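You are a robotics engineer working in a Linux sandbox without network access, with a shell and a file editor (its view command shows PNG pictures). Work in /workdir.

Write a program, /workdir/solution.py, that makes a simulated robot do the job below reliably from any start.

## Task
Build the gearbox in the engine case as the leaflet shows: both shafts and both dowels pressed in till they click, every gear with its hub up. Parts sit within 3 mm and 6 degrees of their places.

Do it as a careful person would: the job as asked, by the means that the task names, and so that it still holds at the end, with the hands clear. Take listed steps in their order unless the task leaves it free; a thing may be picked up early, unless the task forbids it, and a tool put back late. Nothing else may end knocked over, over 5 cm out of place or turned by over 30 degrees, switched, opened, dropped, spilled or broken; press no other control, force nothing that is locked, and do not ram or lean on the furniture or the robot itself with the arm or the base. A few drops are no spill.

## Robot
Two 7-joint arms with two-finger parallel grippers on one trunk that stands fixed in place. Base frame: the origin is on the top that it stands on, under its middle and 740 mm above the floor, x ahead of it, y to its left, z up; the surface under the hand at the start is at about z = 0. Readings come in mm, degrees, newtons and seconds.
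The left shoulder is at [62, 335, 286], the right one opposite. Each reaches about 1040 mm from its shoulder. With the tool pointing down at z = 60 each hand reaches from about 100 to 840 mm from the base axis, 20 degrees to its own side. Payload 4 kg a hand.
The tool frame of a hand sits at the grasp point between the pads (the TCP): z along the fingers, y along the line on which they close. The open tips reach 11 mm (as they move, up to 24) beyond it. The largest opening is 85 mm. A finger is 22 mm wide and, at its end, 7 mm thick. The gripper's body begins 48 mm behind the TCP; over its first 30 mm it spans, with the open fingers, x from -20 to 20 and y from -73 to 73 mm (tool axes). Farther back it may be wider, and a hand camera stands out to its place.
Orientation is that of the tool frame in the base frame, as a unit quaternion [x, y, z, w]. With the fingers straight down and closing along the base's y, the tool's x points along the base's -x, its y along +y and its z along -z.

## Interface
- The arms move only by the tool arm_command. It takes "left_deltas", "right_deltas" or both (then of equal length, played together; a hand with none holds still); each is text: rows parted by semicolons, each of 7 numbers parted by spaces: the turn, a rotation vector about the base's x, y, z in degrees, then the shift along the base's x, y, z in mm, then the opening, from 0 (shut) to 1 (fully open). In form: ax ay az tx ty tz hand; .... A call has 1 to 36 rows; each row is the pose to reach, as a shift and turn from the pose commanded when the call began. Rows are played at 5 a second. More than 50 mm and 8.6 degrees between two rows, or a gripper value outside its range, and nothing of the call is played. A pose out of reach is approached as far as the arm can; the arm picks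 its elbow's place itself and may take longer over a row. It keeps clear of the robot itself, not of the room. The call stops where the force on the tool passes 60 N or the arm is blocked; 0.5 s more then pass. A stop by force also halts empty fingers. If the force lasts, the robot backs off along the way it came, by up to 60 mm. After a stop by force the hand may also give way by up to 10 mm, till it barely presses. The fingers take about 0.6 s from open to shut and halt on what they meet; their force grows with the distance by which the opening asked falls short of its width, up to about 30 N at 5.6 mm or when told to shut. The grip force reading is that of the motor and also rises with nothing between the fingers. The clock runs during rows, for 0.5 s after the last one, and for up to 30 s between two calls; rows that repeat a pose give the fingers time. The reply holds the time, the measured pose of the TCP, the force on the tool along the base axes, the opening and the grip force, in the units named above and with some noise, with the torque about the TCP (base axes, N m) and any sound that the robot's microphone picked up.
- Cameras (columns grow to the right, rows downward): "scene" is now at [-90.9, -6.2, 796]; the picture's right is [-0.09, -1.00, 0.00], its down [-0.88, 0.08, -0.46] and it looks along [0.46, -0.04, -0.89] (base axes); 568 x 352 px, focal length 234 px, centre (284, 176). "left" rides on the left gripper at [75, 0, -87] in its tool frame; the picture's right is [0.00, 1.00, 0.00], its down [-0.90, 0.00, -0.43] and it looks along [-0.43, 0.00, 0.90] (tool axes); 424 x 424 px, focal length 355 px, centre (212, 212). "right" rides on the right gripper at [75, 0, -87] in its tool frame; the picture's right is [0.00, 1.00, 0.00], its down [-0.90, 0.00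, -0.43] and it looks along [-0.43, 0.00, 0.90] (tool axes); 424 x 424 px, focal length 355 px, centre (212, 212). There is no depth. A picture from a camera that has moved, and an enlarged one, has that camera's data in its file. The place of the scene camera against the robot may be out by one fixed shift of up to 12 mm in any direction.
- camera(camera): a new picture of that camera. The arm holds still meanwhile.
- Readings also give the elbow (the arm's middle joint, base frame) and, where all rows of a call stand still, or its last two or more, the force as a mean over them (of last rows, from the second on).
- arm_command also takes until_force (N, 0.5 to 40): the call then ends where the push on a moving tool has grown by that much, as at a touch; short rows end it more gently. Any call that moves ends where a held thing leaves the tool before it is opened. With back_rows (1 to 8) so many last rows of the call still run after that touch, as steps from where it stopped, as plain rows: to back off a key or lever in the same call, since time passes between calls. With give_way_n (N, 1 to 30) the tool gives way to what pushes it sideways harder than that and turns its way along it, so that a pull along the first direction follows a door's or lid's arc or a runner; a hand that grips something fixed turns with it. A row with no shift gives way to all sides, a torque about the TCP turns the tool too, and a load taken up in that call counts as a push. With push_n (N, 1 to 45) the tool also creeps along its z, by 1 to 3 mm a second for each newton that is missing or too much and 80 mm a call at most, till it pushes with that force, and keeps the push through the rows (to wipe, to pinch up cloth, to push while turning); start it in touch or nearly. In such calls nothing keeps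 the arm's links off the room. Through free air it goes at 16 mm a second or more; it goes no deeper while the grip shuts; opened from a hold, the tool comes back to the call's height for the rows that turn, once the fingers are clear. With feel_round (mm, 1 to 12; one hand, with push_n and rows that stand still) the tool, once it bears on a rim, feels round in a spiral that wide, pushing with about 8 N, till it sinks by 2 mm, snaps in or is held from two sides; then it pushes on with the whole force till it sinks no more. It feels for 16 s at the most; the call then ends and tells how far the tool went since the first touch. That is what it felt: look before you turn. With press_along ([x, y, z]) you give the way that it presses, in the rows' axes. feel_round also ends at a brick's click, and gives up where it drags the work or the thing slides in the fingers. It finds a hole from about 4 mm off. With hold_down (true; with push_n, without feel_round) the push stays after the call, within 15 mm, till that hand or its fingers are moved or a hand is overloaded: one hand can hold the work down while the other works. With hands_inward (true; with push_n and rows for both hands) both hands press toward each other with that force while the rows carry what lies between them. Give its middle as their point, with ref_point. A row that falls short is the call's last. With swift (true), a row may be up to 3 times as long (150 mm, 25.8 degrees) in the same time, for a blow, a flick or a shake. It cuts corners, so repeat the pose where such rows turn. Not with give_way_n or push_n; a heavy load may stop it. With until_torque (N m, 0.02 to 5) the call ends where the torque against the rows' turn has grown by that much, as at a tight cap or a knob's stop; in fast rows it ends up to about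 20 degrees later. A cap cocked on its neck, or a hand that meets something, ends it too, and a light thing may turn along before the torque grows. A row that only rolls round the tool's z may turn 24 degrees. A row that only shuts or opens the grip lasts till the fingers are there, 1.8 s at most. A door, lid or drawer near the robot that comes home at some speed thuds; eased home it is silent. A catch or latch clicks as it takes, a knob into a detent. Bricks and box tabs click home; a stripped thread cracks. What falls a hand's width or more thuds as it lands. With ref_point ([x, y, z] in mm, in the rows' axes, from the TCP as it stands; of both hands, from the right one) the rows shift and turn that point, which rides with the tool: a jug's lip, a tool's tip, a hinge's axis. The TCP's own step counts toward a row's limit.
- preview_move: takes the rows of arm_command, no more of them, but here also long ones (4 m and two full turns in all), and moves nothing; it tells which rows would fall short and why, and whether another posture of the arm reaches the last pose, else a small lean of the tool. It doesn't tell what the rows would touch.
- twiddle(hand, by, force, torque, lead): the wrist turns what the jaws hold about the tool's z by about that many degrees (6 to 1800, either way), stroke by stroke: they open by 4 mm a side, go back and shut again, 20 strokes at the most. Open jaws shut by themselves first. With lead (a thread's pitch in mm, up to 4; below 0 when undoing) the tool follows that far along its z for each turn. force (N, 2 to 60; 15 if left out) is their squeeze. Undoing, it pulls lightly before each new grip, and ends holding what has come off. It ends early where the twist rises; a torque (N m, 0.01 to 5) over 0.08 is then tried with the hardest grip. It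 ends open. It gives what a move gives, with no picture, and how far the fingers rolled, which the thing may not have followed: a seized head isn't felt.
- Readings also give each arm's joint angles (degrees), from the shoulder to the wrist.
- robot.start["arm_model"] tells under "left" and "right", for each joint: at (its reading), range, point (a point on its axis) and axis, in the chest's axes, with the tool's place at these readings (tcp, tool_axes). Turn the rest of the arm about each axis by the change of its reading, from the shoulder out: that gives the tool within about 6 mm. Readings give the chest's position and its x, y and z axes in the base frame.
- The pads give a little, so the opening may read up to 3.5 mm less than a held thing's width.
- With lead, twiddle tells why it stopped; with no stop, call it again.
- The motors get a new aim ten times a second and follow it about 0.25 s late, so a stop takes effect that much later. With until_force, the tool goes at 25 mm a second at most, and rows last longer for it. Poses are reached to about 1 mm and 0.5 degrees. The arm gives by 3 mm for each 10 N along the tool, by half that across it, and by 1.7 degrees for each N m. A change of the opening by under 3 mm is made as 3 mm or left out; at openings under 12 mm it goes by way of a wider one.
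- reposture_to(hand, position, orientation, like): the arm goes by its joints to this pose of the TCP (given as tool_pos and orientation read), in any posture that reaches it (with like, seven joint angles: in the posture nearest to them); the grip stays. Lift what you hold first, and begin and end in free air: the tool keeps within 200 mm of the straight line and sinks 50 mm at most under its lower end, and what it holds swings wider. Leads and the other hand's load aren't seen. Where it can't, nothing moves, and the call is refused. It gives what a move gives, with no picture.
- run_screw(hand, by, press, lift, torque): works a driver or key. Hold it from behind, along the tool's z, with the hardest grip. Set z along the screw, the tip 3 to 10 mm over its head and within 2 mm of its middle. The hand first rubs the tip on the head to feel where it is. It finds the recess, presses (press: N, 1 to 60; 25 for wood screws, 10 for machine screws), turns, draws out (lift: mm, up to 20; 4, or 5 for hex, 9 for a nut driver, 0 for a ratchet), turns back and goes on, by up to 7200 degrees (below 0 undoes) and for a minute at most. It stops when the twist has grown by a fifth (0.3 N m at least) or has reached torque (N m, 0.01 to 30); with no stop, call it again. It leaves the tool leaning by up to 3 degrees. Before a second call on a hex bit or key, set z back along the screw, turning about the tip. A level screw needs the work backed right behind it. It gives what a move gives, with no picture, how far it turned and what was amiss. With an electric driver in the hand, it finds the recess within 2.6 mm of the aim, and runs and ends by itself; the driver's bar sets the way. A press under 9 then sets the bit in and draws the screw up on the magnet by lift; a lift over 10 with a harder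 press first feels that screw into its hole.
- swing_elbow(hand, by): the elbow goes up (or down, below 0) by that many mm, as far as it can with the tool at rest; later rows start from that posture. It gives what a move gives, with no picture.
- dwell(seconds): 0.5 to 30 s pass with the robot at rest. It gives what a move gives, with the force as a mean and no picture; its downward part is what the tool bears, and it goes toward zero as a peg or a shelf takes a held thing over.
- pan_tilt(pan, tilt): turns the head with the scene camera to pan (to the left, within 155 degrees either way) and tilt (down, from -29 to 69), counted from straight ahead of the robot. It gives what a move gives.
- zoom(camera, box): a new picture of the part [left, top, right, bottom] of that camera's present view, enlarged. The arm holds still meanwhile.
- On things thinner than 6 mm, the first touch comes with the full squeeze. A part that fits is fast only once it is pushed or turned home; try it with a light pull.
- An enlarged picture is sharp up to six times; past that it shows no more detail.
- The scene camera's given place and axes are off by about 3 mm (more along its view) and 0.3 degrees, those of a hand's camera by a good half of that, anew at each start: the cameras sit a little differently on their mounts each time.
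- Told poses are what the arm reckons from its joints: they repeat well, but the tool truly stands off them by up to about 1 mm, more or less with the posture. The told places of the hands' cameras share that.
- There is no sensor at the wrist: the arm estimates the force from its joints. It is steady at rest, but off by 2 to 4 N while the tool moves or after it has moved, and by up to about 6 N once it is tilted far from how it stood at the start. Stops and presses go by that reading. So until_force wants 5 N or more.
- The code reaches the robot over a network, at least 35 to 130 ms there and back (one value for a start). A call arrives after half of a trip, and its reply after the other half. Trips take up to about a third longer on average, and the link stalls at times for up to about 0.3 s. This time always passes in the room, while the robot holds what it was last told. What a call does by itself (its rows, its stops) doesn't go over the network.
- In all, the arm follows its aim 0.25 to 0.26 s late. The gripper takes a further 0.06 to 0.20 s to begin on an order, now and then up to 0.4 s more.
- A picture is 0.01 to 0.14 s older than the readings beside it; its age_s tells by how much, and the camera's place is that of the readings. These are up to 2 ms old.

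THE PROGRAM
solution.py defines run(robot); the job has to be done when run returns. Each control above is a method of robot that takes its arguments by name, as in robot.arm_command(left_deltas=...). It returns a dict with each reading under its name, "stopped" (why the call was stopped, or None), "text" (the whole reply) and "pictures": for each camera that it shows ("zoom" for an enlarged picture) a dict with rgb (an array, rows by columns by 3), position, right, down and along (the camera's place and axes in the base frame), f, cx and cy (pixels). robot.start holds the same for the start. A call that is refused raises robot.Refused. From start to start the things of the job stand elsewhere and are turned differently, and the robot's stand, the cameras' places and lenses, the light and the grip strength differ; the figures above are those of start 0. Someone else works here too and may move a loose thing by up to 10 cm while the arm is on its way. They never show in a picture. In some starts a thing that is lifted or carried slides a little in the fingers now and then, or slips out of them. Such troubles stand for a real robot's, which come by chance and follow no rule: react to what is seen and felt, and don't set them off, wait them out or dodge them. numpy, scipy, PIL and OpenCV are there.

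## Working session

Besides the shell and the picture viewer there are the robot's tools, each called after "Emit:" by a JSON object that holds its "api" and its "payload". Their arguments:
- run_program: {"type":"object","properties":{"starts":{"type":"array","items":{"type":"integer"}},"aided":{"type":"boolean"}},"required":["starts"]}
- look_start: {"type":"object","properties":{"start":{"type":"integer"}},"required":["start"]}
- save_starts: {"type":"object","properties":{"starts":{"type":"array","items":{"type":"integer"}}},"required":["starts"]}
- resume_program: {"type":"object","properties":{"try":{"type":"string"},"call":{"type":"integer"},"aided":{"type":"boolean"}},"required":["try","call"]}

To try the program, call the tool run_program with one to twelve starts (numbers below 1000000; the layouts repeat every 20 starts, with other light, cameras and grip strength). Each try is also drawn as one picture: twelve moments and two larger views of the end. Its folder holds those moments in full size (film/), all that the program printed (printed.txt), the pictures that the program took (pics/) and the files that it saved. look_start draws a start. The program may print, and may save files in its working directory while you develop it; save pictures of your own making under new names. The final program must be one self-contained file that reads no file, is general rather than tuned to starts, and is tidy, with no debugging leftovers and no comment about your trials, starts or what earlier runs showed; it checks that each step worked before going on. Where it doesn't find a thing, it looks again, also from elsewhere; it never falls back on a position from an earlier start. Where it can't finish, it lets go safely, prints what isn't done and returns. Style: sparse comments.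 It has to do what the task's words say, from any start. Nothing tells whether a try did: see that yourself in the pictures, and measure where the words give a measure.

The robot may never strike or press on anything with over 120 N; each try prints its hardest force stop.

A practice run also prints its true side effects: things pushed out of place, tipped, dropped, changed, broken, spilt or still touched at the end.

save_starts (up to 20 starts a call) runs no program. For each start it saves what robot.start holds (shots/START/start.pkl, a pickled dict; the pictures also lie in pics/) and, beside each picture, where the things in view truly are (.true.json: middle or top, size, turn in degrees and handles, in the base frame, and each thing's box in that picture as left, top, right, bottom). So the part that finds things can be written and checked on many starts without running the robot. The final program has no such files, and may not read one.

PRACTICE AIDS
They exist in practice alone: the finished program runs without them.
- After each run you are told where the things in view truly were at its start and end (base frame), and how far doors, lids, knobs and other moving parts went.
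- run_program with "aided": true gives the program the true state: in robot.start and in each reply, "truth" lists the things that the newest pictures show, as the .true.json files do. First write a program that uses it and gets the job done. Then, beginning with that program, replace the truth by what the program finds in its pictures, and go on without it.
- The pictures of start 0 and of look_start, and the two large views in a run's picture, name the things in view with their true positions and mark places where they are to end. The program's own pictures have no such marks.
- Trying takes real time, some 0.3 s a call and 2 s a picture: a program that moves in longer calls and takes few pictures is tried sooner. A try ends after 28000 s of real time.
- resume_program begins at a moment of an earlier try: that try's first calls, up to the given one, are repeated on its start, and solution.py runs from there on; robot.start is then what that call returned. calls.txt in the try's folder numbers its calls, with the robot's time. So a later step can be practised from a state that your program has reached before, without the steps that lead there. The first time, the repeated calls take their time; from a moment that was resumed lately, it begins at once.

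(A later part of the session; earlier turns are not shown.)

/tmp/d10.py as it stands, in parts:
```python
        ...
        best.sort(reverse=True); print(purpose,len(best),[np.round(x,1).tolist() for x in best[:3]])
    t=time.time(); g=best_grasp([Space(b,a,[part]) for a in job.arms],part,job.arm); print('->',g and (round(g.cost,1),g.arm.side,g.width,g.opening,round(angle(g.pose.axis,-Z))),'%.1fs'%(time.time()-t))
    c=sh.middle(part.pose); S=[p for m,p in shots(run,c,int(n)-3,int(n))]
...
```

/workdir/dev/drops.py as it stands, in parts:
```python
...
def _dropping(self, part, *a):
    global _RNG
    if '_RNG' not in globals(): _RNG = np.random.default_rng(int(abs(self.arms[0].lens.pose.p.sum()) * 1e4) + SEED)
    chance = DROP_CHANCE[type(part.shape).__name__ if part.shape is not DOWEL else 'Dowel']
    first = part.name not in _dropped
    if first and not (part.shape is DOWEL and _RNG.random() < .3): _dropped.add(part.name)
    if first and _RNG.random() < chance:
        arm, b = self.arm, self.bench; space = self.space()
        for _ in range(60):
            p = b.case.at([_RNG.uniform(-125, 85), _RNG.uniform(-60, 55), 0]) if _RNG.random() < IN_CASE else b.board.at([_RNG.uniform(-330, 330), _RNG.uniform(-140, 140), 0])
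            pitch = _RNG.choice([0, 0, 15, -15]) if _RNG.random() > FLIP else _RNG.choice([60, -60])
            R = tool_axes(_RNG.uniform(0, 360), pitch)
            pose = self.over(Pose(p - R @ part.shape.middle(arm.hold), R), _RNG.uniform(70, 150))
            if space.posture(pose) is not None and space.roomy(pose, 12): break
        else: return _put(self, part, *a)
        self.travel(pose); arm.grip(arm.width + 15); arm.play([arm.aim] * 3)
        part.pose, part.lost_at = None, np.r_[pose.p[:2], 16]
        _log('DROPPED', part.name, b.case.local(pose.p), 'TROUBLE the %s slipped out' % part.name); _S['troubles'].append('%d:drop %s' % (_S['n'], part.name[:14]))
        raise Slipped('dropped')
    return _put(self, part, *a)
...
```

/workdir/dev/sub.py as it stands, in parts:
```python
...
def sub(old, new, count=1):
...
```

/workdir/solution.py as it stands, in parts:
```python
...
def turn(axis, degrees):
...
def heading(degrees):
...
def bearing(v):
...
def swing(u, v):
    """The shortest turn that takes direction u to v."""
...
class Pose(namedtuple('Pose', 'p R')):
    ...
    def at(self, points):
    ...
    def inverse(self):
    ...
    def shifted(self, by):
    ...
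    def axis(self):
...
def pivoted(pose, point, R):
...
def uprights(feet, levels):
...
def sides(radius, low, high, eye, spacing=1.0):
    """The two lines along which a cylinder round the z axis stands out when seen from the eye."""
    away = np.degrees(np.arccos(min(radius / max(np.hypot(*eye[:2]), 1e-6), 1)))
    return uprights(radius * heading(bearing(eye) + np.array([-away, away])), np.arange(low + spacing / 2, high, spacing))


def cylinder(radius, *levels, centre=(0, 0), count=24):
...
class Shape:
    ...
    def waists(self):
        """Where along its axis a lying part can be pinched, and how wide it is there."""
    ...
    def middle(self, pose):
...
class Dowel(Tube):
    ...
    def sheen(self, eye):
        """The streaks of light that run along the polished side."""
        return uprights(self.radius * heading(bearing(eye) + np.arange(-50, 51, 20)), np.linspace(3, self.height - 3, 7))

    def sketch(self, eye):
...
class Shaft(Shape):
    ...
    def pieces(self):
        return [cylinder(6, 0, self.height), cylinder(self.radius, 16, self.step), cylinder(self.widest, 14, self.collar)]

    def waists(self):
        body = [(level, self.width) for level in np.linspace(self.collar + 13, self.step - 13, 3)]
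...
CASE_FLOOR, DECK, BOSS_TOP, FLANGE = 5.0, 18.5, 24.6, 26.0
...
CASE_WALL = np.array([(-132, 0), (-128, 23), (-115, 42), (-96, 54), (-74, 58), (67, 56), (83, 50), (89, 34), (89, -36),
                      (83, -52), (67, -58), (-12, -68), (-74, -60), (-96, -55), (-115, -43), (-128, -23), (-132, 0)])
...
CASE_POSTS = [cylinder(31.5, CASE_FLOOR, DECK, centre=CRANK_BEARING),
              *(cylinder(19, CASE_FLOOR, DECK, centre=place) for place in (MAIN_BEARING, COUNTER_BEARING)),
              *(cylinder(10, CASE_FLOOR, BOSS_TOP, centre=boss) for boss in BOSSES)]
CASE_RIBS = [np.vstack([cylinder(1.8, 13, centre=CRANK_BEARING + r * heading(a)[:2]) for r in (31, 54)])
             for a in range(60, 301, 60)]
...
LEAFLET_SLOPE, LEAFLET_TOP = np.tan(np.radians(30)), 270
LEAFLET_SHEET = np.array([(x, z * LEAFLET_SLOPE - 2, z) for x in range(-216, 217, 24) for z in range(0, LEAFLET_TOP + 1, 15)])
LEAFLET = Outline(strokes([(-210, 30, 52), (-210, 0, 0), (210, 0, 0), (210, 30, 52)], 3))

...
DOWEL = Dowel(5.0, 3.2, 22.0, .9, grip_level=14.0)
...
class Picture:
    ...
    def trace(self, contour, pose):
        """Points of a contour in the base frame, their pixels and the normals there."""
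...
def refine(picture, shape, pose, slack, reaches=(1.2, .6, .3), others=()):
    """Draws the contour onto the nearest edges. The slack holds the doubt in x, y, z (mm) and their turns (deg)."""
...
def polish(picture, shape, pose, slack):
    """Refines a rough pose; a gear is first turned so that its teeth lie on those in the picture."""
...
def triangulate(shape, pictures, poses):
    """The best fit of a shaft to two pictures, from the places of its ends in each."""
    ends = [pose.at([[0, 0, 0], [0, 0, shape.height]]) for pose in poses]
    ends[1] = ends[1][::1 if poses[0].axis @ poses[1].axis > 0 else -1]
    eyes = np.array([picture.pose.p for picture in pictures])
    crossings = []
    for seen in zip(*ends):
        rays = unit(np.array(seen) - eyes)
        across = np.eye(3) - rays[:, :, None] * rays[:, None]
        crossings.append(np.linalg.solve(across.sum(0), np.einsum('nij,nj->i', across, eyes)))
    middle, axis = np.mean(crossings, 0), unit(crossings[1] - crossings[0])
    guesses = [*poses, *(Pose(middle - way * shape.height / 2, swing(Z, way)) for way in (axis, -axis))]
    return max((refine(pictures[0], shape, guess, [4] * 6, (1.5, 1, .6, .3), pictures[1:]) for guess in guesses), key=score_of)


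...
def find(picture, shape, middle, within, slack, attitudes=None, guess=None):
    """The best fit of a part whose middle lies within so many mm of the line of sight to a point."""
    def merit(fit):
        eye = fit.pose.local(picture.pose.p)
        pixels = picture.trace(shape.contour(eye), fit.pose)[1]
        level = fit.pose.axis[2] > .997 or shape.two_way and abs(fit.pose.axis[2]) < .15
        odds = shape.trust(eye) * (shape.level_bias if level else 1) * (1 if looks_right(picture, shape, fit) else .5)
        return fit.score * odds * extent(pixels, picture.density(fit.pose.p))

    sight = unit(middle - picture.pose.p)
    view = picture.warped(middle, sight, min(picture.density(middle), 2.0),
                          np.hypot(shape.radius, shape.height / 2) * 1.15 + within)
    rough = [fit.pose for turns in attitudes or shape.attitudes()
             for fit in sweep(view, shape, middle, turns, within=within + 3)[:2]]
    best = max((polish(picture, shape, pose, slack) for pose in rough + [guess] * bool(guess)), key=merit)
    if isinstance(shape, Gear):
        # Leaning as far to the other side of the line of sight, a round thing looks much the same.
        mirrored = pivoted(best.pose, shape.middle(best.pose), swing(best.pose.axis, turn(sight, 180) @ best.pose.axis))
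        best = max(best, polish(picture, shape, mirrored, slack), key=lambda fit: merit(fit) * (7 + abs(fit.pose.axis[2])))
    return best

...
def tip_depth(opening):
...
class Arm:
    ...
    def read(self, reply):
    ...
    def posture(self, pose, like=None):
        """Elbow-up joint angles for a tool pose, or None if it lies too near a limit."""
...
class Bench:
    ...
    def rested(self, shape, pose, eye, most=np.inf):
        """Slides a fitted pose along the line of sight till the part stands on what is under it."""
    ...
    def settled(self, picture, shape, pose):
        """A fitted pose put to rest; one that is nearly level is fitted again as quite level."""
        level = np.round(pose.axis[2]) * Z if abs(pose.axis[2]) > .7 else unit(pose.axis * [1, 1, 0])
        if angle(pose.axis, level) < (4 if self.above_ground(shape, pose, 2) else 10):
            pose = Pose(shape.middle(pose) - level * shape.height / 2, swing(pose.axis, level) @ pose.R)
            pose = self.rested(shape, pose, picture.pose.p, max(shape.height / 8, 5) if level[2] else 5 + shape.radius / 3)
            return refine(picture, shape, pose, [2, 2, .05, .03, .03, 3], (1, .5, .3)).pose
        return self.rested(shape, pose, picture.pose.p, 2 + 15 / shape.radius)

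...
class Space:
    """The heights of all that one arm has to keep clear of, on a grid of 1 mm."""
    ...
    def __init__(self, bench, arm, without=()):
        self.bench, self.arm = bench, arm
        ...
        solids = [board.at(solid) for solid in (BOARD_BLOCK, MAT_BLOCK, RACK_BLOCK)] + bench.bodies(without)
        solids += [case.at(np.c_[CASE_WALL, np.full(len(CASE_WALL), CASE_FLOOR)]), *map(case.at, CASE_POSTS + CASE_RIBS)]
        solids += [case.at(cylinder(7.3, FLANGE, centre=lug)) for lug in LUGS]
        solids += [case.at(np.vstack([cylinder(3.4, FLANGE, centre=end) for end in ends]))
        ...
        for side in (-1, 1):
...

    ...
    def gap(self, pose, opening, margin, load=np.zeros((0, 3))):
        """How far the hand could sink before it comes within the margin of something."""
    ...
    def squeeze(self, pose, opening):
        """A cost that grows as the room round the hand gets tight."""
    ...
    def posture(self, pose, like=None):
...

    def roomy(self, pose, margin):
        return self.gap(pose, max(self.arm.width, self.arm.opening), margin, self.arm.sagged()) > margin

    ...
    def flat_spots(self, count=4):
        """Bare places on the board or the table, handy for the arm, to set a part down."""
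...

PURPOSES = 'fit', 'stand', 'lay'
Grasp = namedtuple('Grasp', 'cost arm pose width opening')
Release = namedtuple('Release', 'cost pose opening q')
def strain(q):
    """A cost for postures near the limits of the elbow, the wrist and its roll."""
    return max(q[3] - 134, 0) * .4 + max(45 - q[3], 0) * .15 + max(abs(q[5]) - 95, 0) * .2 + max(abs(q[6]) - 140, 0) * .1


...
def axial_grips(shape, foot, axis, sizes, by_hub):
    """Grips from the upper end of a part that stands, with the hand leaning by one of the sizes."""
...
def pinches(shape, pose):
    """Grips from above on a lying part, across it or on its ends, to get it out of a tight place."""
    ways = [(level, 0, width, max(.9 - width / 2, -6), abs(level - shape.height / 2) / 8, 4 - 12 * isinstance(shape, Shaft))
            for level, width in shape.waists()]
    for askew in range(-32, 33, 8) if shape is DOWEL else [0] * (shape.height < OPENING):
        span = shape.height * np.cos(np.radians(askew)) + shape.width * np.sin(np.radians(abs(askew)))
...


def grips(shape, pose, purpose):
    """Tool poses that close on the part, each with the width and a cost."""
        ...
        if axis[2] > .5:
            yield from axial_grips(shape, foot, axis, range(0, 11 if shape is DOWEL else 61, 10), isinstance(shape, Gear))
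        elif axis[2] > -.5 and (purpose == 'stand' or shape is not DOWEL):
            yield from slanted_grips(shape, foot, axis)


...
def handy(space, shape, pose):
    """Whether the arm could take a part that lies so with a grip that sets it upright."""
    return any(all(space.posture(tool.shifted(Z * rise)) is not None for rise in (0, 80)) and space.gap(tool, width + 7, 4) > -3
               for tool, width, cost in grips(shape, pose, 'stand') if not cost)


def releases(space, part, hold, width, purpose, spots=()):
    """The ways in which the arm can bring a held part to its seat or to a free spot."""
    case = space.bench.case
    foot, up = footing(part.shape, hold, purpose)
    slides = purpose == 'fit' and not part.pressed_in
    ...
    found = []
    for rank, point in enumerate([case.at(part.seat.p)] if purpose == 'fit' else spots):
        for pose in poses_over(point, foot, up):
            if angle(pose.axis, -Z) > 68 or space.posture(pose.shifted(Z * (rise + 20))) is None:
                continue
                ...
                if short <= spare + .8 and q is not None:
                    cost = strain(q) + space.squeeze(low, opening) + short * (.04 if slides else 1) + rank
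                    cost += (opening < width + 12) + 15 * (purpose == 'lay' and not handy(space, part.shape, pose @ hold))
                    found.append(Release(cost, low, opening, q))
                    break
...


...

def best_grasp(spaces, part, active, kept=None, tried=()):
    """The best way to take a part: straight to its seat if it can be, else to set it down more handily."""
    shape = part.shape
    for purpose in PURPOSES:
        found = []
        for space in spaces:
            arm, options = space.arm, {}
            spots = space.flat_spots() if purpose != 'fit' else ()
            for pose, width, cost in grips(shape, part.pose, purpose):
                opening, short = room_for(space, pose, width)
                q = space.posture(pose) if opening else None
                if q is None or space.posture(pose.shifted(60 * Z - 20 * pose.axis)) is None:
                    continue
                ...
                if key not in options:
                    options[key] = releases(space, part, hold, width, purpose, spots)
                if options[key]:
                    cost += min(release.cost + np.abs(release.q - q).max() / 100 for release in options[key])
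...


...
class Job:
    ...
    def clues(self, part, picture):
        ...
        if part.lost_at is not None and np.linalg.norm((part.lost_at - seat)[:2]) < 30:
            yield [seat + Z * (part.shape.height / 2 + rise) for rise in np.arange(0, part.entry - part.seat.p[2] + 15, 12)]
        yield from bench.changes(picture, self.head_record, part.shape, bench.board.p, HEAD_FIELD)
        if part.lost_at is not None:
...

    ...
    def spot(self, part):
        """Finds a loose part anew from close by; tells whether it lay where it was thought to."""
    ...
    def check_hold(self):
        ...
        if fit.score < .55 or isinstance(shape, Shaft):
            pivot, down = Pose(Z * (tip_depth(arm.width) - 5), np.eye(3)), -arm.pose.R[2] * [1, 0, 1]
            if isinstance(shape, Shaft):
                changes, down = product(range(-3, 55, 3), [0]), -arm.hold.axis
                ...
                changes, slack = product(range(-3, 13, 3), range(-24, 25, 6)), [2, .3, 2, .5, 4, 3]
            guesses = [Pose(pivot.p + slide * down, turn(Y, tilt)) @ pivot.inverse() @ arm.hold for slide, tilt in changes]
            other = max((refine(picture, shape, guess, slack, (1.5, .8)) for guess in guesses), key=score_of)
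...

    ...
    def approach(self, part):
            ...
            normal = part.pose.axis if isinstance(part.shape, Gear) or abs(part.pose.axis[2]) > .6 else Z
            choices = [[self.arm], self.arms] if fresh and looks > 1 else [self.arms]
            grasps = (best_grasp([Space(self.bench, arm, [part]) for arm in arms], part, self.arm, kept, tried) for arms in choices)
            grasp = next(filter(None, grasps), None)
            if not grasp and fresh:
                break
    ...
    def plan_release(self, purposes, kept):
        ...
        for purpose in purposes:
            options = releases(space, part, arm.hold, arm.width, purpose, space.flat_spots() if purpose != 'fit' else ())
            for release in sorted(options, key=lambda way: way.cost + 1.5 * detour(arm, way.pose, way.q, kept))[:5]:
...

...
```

```bash
cd /workdir && cp -r dev /tmp/dev_backup_1 && python3 - <<'E'
exec(open('dev/sub.py').read())
sub('''    return uprights(radius * heading(bearing(eye) + np.array([-away, away])), np.arange(low + spacing / 2, high, spacing))
''','''    feet = radius * heading(bearing(eye) + np.array([-away, away]))
    return uprights(feet, np.arange(low + spacing / 2, high, spacing))
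''')
sub('''        return uprights(self.radius * heading(bearing(eye) + np.arange(-50, 51, 20)), np.linspace(3, self.height - 3, 7))
''','''        feet = self.radius * heading(bearing(eye) + np.arange(-50, 51, 20))
        return uprights(feet, np.linspace(3, self.height - 3, 7))
''')
sub('''        return [cylinder(6, 0, self.height), cylinder(self.radius, 16, self.step), cylinder(self.widest, 14, self.collar)]
''','''        return [cylinder(6, 0, self.height), cylinder(self.radius, 16, self.step),
                cylinder(self.widest, 14, self.collar)]
''')
sub('''for x in range(-216, 217, 24) for z in range(0, LEAFLET_TOP + 1, 15)])''','''
                          for x in range(-216, 217, 24) for z in range(0, LEAFLET_TOP + 1, 15)])''')
sub("LEAFLET_SLOPE - 2, z) \n","LEAFLET_SLOPE - 2, z)\n")
sub('''    return max((refine(pictures[0], shape, guess, [4] * 6, (1.5, 1, .6, .3), pictures[1:]) for guess in guesses), key=score_of)
''','''    fits = [refine(pictures[0], shape, guess, [4] * 6, (1.5, 1, .6, .3), pictures[1:]) for guess in guesses]
    return max(fits, key=score_of)
''')
sub('''        mirrored = pivoted(best.pose, shape.middle(best.pose), swing(best.pose.axis, turn(sight, 180) @ best.pose.axis))
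        best = max(best, polish(picture, shape, mirrored, slack), key=lambda fit: merit(fit) * (7 + abs(fit.pose.axis[2])))
''','''        flip = swing(best.pose.axis, turn(sight, 180) @ best.pose.axis)
        mirrored = polish(picture, shape, pivoted(best.pose, shape.middle(best.pose), flip), slack)
        best = max(best, mirrored, key=lambda fit: merit(fit) * (7 + abs(fit.pose.axis[2])))
''')
sub('''            pose = self.rested(shape, pose, picture.pose.p, max(shape.height / 8, 5) if level[2] else 5 + shape.radius / 3)
''','''            doubt = max(shape.height / 8, 5) if level[2] else 5 + shape.radius / 3
            pose = self.rested(shape, pose, picture.pose.p, doubt)
''')
sub('''        solids += [case.at(np.c_[CASE_WALL, np.full(len(CASE_WALL), CASE_FLOOR)]), *map(case.at, CASE_POSTS + CASE_RIBS)]
''','''        solids += map(case.at, [np.c_[CASE_WALL, np.full(len(CASE_WALL), CASE_FLOOR)], *CASE_POSTS, *CASE_RIBS])
''')
sub('''    return max(q[3] - 134, 0) * .4 + max(45 - q[3], 0) * .15 + max(abs(q[5]) - 95, 0) * .2 + max(abs(q[6]) - 140, 0) * .1
''','''    return np.maximum([q[3] - 134, 45 - q[3], abs(q[5]) - 95, abs(q[6]) - 140], 0) @ [.4, .15, .2, .1]
''')
sub('''    ways = [(level, 0, width, max(.9 - width / 2, -6), abs(level - shape.height / 2) / 8, 4 - 12 * isinstance(shape, Shaft))
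            for level, width in shape.waists()]
''','''    farthest = -8 if isinstance(shape, Shaft) else 4
    ways = [(level, 0, width, max(.9 - width / 2, -6), abs(level - shape.height / 2) / 8, farthest)
            for level, width in shape.waists()]
''')
sub('''            yield from axial_grips(shape, foot, axis, range(0, 11 if shape is DOWEL else 61, 10), isinstance(shape, Gear))
''','''            leans = range(0, 11 if shape is DOWEL else 61, 10)
            yield from axial_grips(shape, foot, axis, leans, by_hub=isinstance(shape, Gear))
''')
sub('''    return any(all(space.posture(tool.shifted(Z * rise)) is not None for rise in (0, 80)) and space.gap(tool, width + 7, 4) > -3
               for tool, width, cost in grips(shape, pose, 'stand') if not cost)
''','''    return any(space.reaches(tool, tool.shifted(80 * Z)) and space.gap(tool, width + 7, 4) > -3
               for tool, width, cost in grips(shape, pose, 'stand') if not cost)
''')
sub('''    def roomy(self, pose, margin):''','''    def reaches(self, *poses):
        return all(self.posture(pose) is not None for pose in poses)

    def roomy(self, pose, margin):''')
sub("space.posture(pose.shifted(Z * (rise + 20))) is None:","not space.reaches(pose.shifted(Z * (rise + 20))):")
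sub("if q is None or space.posture(pose.shifted(60 * Z - 20 * pose.axis)) is None:","if q is None or not space.reaches(pose.shifted(60 * Z - 20 * pose.axis)):")
sub('''                    cost = strain(q) + space.squeeze(low, opening) + short * (.04 if slides else 1) + rank
                    cost += (opening < width + 12) + 15 * (purpose == 'lay' and not handy(space, part.shape, pose @ hold))
''','''                    awkward = purpose == 'lay' and not handy(space, part.shape, pose @ hold)
                    cost = (strain(q) + space.squeeze(low, opening) + short * (.04 if slides else 1) + rank
                            + (opening < width + 12) + 15 * awkward)
''')
sub('''            yield [seat + Z * (part.shape.height / 2 + rise) for rise in np.arange(0, part.entry - part.seat.p[2] + 15, 12)]
''','''            rises = np.arange(0, part.entry - part.seat.p[2] + 15, 12)
            yield [seat + Z * (part.shape.height / 2 + rise) for rise in rises]
''')
sub('''        space = self.space()
        aside = next(filter(space.straight, (pivoted(arm.aim, middle, turn(about, a)) for a in (18, -18, 11, -11))), None)
''','''        views = [pivoted(arm.aim, middle, turn(about, degrees)) for degrees in (18, -18, 11, -11)]
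        aside = next(filter(self.space().straight, views), None)
''')
sub('''            pivot, down = Pose(Z * (tip_depth(arm.width) - 5), np.eye(3)), -arm.pose.R[2] * [1, 0, 1]
''','''            pivot, down = Z * (tip_depth(arm.width) - 5), -arm.pose.R[2] * [1, 0, 1]
''')
sub('''[Pose(pivot.p + slide * down, turn(Y, tilt)) @ pivot.inverse() @ arm.hold for slide, tilt in changes]''','''[pivoted(arm.hold, pivot, turn(Y, tilt)).shifted(slide * down) for slide, tilt in changes]''')
sub('''            choices = [[self.arm], self.arms] if fresh and looks > 1 else [self.arms]
            grasps = (best_grasp([Space(self.bench, arm, [part]) for arm in arms], part, self.arm, kept, tried) for arms in choices)
            grasp = next(filter(None, grasps), None)
''','''            # After a change of hands, the hand that has just looked keeps the part if it can take it at all.
            grasp = fresh and looks > 1 and best_grasp(self.bench, [self.arm], part, self.arm, kept, tried)
            grasp = grasp or best_grasp(self.bench, self.arms, part, self.arm, kept, tried)
''')
sub('''def best_grasp(spaces, part, active, kept=None, tried=()):''','''def best_grasp(bench, arms, part, active, kept=None, tried=()):''')
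sub('''    shape = part.shape
    for purpose in PURPOSES:
        found = []
        for space in spaces:
            arm, options = space.arm, {}
            spots = space.flat_spots() if purpose != 'fit' else ()
''','''    shape, spaces = part.shape, [Space(bench, arm, [part]) for arm in arms]
    for purpose in PURPOSES:
        found = []
        for space in spaces:
            arm, options, places = space.arm, {}, destinations(space, part, purpose)
''')
sub("releases(space, part, hold, width, purpose, spots)\n","releases(space, part, hold, width, purpose, places)\n")
sub('''def releases(space, part, hold, width, purpose, spots=()):
    """The ways in which the arm can bring a held part to its seat or to a free spot."""
    case = space.bench.case
''','''def destinations(space, part, purpose):
    return [space.bench.case.at(part.seat.p)] if purpose == 'fit' else space.flat_spots()


def releases(space, part, hold, width, purpose, places):
    """The ways in which the arm can bring a held part to one of the places and let go of it."""
''')
sub("enumerate([case.at(part.seat.p)] if purpose == 'fit' else spots)","enumerate(places)")
sub("purpose, space.flat_spots() if purpose != 'fit' else ())","purpose, destinations(space, part, purpose))")
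sub('''PURPOSES = 'fit', 'stand', 'lay'
''','''# A part is taken to be fitted, to be stood upright for a better grip, or to be laid where there is more room.
PURPOSES = 'fit', 'stand', 'lay'
''')
E
cat > mk.sh <<'E'
#!/bin/bash
# mk.sh [clean | drops 'SETTINGS']: builds solution.py from the parts (with the tracer unless "clean")
cd /workdir; python3 -c "
import glob
open('solution.py','w').write('\n\n\n'.join(open(f).read().strip('\n') for f in sorted(glob.glob('dev/p[1-9]_*.py')))+'\n')"
[ "$1" = clean ] || cat dev/trace.py >> solution.py
[ "$1" = drops ] && { cat dev/drops.py; echo "$2"; } >> solution.py
python3 -m py_compile solution.py
E
sed -i 's/best_grasp(\[Space(b,a,\[part\]) for a in job.arms\],/best_grasp(b,job.arms,/' /tmp/d10.py; ./mk.sh clean; awk 'length>120 {print FILENAME": "FNR": "length": "$0}' dev/p[1-9]_*.py; wc solution.py
```

```text
 1889 11085 92512 solution.py
```

```bash
cd /workdir; ls; cat mk.sh; wc -l dev/p*.py solution.py; cat dev/trace.py
```

```text
__pycache__
an.sh
dev
layouts.txt
lg.sh
mk.sh
pics
runs
shots
slips.sh
solution.py
start0
#!/bin/bash
# mk.sh [clean | drops 'SETTINGS']: builds solution.py from the parts (with the tracer unless "clean")
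cd /workdir; python3 -c "
import glob
open('solution.py','w').write('\n\n\n'.join(open(f).read().strip('\n') for f in sorted(glob.glob('dev/p[1-9]_*.py')))+'\n')"
[ "$1" = clean ] || cat dev/trace.py >> solution.py
[ "$1" = drops ] && { cat dev/drops.py; echo "$2"; } >> solution.py
python3 -m py_compile solution.py
    81 dev/p1_geom.py
   282 dev/p2_shapes.py
   271 dev/p3_vision.py
   205 dev/p4_arm.py
   245 dev/p5_bench.py
   298 dev/p6_plan.py
   506 dev/p7_job.py
  1889 solution.py
  3777 total


# ======================= development tracer =======================
import pickle, time, traceback, os
from PIL import Image
np.set_printoptions(suppress=True, precision=1, linewidth=220)
_LOG = open('log.txt', 'w'); _S = dict(n=0, depth=0, t=0, pic=0, truth=[], troubles=[])
def _log(*a): print('%3d %5.1f' % (_S['n'], _S['t']), ' ' * _S['depth'], *a, file=_LOG, flush=True)
class _Robot:
    def __init__(s, r): s.r = r; s.start = r.start; s.Refused = r.Refused
    def __getattr__(s, name):
        f = getattr(s.r, name)
        def call(**k):
            try: r = f(**k)
            except Exception as e: _log('REFUSED', name, str(e)[:300]); raise
            _S['n'] += 1; _S['t'] = r.get('time_s', _S['t'])
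            if r.get('truth') and r.get('pictures'): _S['truth'] = r['truth']
            side = k.get('hand') or ('left' if 'left_deltas' in k else 'right' if 'right_deltas' in k else None)
            extra = [l[:200] for l in r['text'].split('\n') if not l.startswith(('left', 'right', 'chest', 'head pan', 'time_s', 'stops so far', 'picture', 'truth', 'zoom'))]
            extra = [l.replace('the force on the tool changed by as much as was asked', 'FORCE').split('; the commanded')[0] for l in extra]
            if side:
                opts = {a: b for a, b in k.items() if a not in ('left_deltas', 'right_deltas', 'hand', 'position', 'orientation', 'like')}
                R = Rotation.from_quat(r[side + '_orientation']).as_matrix()
                _log('.', name[:3], side[0], opts or '', np.array(r[side + '_tool_pos']), 'az%.0f t%.1f' % (bearing(R[:, 1]) + 90, angle(R[:, 2], -Z)), 'F', np.array(r[side + '_ft_force']), 'w', r[side + '_width'], extra or '')
            return r
        return call
def _overlay(pic, shape, pose, tag):
    im = (255 * (pic.rgb / 255) ** .7).astype(np.uint8); im[pic.mask < .5, 2] = 140
    _, px, _ = pic.trace(shape.contour(pose.local(pic.pose.p)), pose)
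    for u in px:
        if np.abs(u).max() < 1e4: cv2.circle(im, tuple(u.round().astype(int).tolist()), 0 + (im.shape[1] > 600), (255, 0, 0), -1)
    Image.fromarray(im).save('o%03d_%s.jpg' % (_S['n'], tag), quality=88)
def _true(part, seat=False):
    name = 'hollow dowel' if part.shape is DOWEL else part.name
    ts = [t for t in _S['truth'] if t['name'] == name]
    pose = _JOB.bench.case @ part.seat if seat else _JOB.bench.pose_of(part)
    if not ts or not pose: return ''
    m = part.shape.middle(pose); t = min(ts, key=lambda t: np.linalg.norm(m - t['centre']))
    return 'TRUE %s t%s err %s' % (t['centre'], t.get('tilt'), m - t['centre'])
_PICS = []
def _wrapfit(name):
    f = globals()[name]
    def g(picture, shape, *a, **k):
        outer = not _S['pic']; _S['pic'] += 1
        try: fit = f(picture, shape, *a, **k)
        finally: _S['pic'] -= 1
        if outer and _S.get('in') not in ('survey', 'search', 'clues', None) and not (name == 'refine' and _S['in'] == 'check_hold'):
            m = shape.middle(fit.pose); d = m - (shape.middle(a[0]) if isinstance(a[0], Pose) else a[0])
            _log('~', name, '%.2f' % fit.score, m, 'moved', d, 'tilt %.1f' % tilt_of(fit.pose))
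            _overlay(picture, shape, fit.pose, _S['in'])
            _PICS.append(dict(n=_S['n'], where=_S['in'], fn=name, rgb=cv2.imencode('.png', picture.rgb.astype(np.uint8))[1], mask=np.packbits(picture.mask > .5), pose=tuple(picture.pose), f=picture.f, centre=picture.centre,
                              shape=[i for i, s in enumerate(SHAPES) if s is shape][0], start=tuple(a[0]), fit=(fit.score, tuple(fit.pose)), truth=_S['truth'], tool=tuple(_JOB.arm.pose), side=_JOB.arm.side))
        return fit
    globals()[name] = g
SHAPES = [CASE, MAIN_SHAFT, COUNTERSHAFT, *SILVER, *BLACK, BUSH, DOWEL, BOARD, LEAFLET, PADS]
for _n in ('find', 'polish', 'refine'): _wrapfit(_n)
def _dump():
    t = lambda p: p and tuple(p); b = _JOB.bench
    pickle.dump(dict(board=t(b.board), case=t(b.case), leaflet=t(b.leaflet), parts=[(t(p.pose), p.fitted) for p in b.parts], active=_JOB.arms.index(_JOB.arm), truth=_S['truth'],
        arms=[dict(pose=t(a.pose), aim=t(a.aim), joints=a.joints, width=a.width, opening=a.opening, hold=t(a.hold), load=a.load and b.parts.index(a.load)) for a in _JOB.arms]), open('state%03d.pkl' % _S['n'], 'wb'))
def _wrap(name):
    f = getattr(Job, name)
    def g(self, *a, **k):
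        part = a[0] if a and isinstance(a[0], Part) else None
        _log('>', name, part.name if part else ''); _S['depth'] += 1; old = _S.get('in'); _S['in'] = name
        try:
            r = f(self, *a, **k)
            part = part or (self.arm.load if name == 'check_hold' else None)
            if name == 'survey':
                for p in self.bench.loose(): _log('  ', p.name, p.pose and (p.shape.middle(p.pose), round(tilt_of(p.pose))))
                _log('   case', self.bench.case.p, 'scene', self.scene_error, 'lens', [a.lens.pose.p for a in self.arms])
            if name in ('examine', 'check_hold', 'seen_seated'): _log('=', r, _true(part, name == 'seen_seated'), part.pose and 't%.0f' % tilt_of(part.pose))
            if name == 'approach': _log('= grasp %.1f' % r.cost, r.arm.side, r.pose.p, 'w %.0f open %.0f' % (r.width, r.opening))
            if name == 'plan_release': _log('=', r[0], '%.1f' % r[1].cost, r[1].pose.p, 'open %.0f' % r[1].opening)
            return r
        except Trouble as e:
            if not getattr(e, 'seen', 0): e.seen = 1; _log('TROUBLE', e); _dump(); _S['troubles'].append('%d:%s' % (_S['n'], str(e).replace('the ', '')[:45]))
            if 'cannot be found' in str(e) or len(_S['troubles']) > MAX_TROUBLES or len({t.split(':')[1] for t in _S['troubles'][-3:]} | {len(_S['troubles']) > 2}) == 2 and len(_S['troubles']) > 2 and 'slip' not in _S['troubles'][-1]: raise SystemError('too many troubles')
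            raise
        finally: _S['depth'] -= 1; _S['in'] = old
    setattr(Job, name, g)
MAX_TROUBLES = 7
for _n, _f in list(vars(Job).items()):
    if callable(_f) and _n not in ('__init__', 'space', 'over', 'depth', 'use', 'build', 'mosaic', 'let_go', 'persist', 'clicked', 'clues', 'glance', 'entered'): _wrap(_n)
_mosaic = Job.mosaic
def _m(self):
    p = _mosaic(self); pickle.dump(dict(rgb=p.rgb.astype(np.uint8), pose=tuple(p.pose), f=p.f, centre=p.centre), open('mosaic%03d.pkl' % _S['n'], 'wb')); return p
Job.mosaic = _m
_init = Job.__init__
def _i(self, robot):
    global _JOB
    _JOB = self; _init(self, robot)
Job.__init__ = _i
_run = run
def run(robot):
    t0 = time.time()
    try: _run(_Robot(robot))
    except Exception: _log(traceback.format_exc()); print(traceback.format_exc().strip().split('\n')[-1][:100])
    pickle.dump(_PICS, open('fits.pkl', 'wb'))
    print('fitted %d, %d calls, sim %.0f s, real %.0f s' % (sum(p.fitted for p in _JOB.bench.parts), _S['n'], _S['t'], time.time() - t0), _S['troubles'])
```

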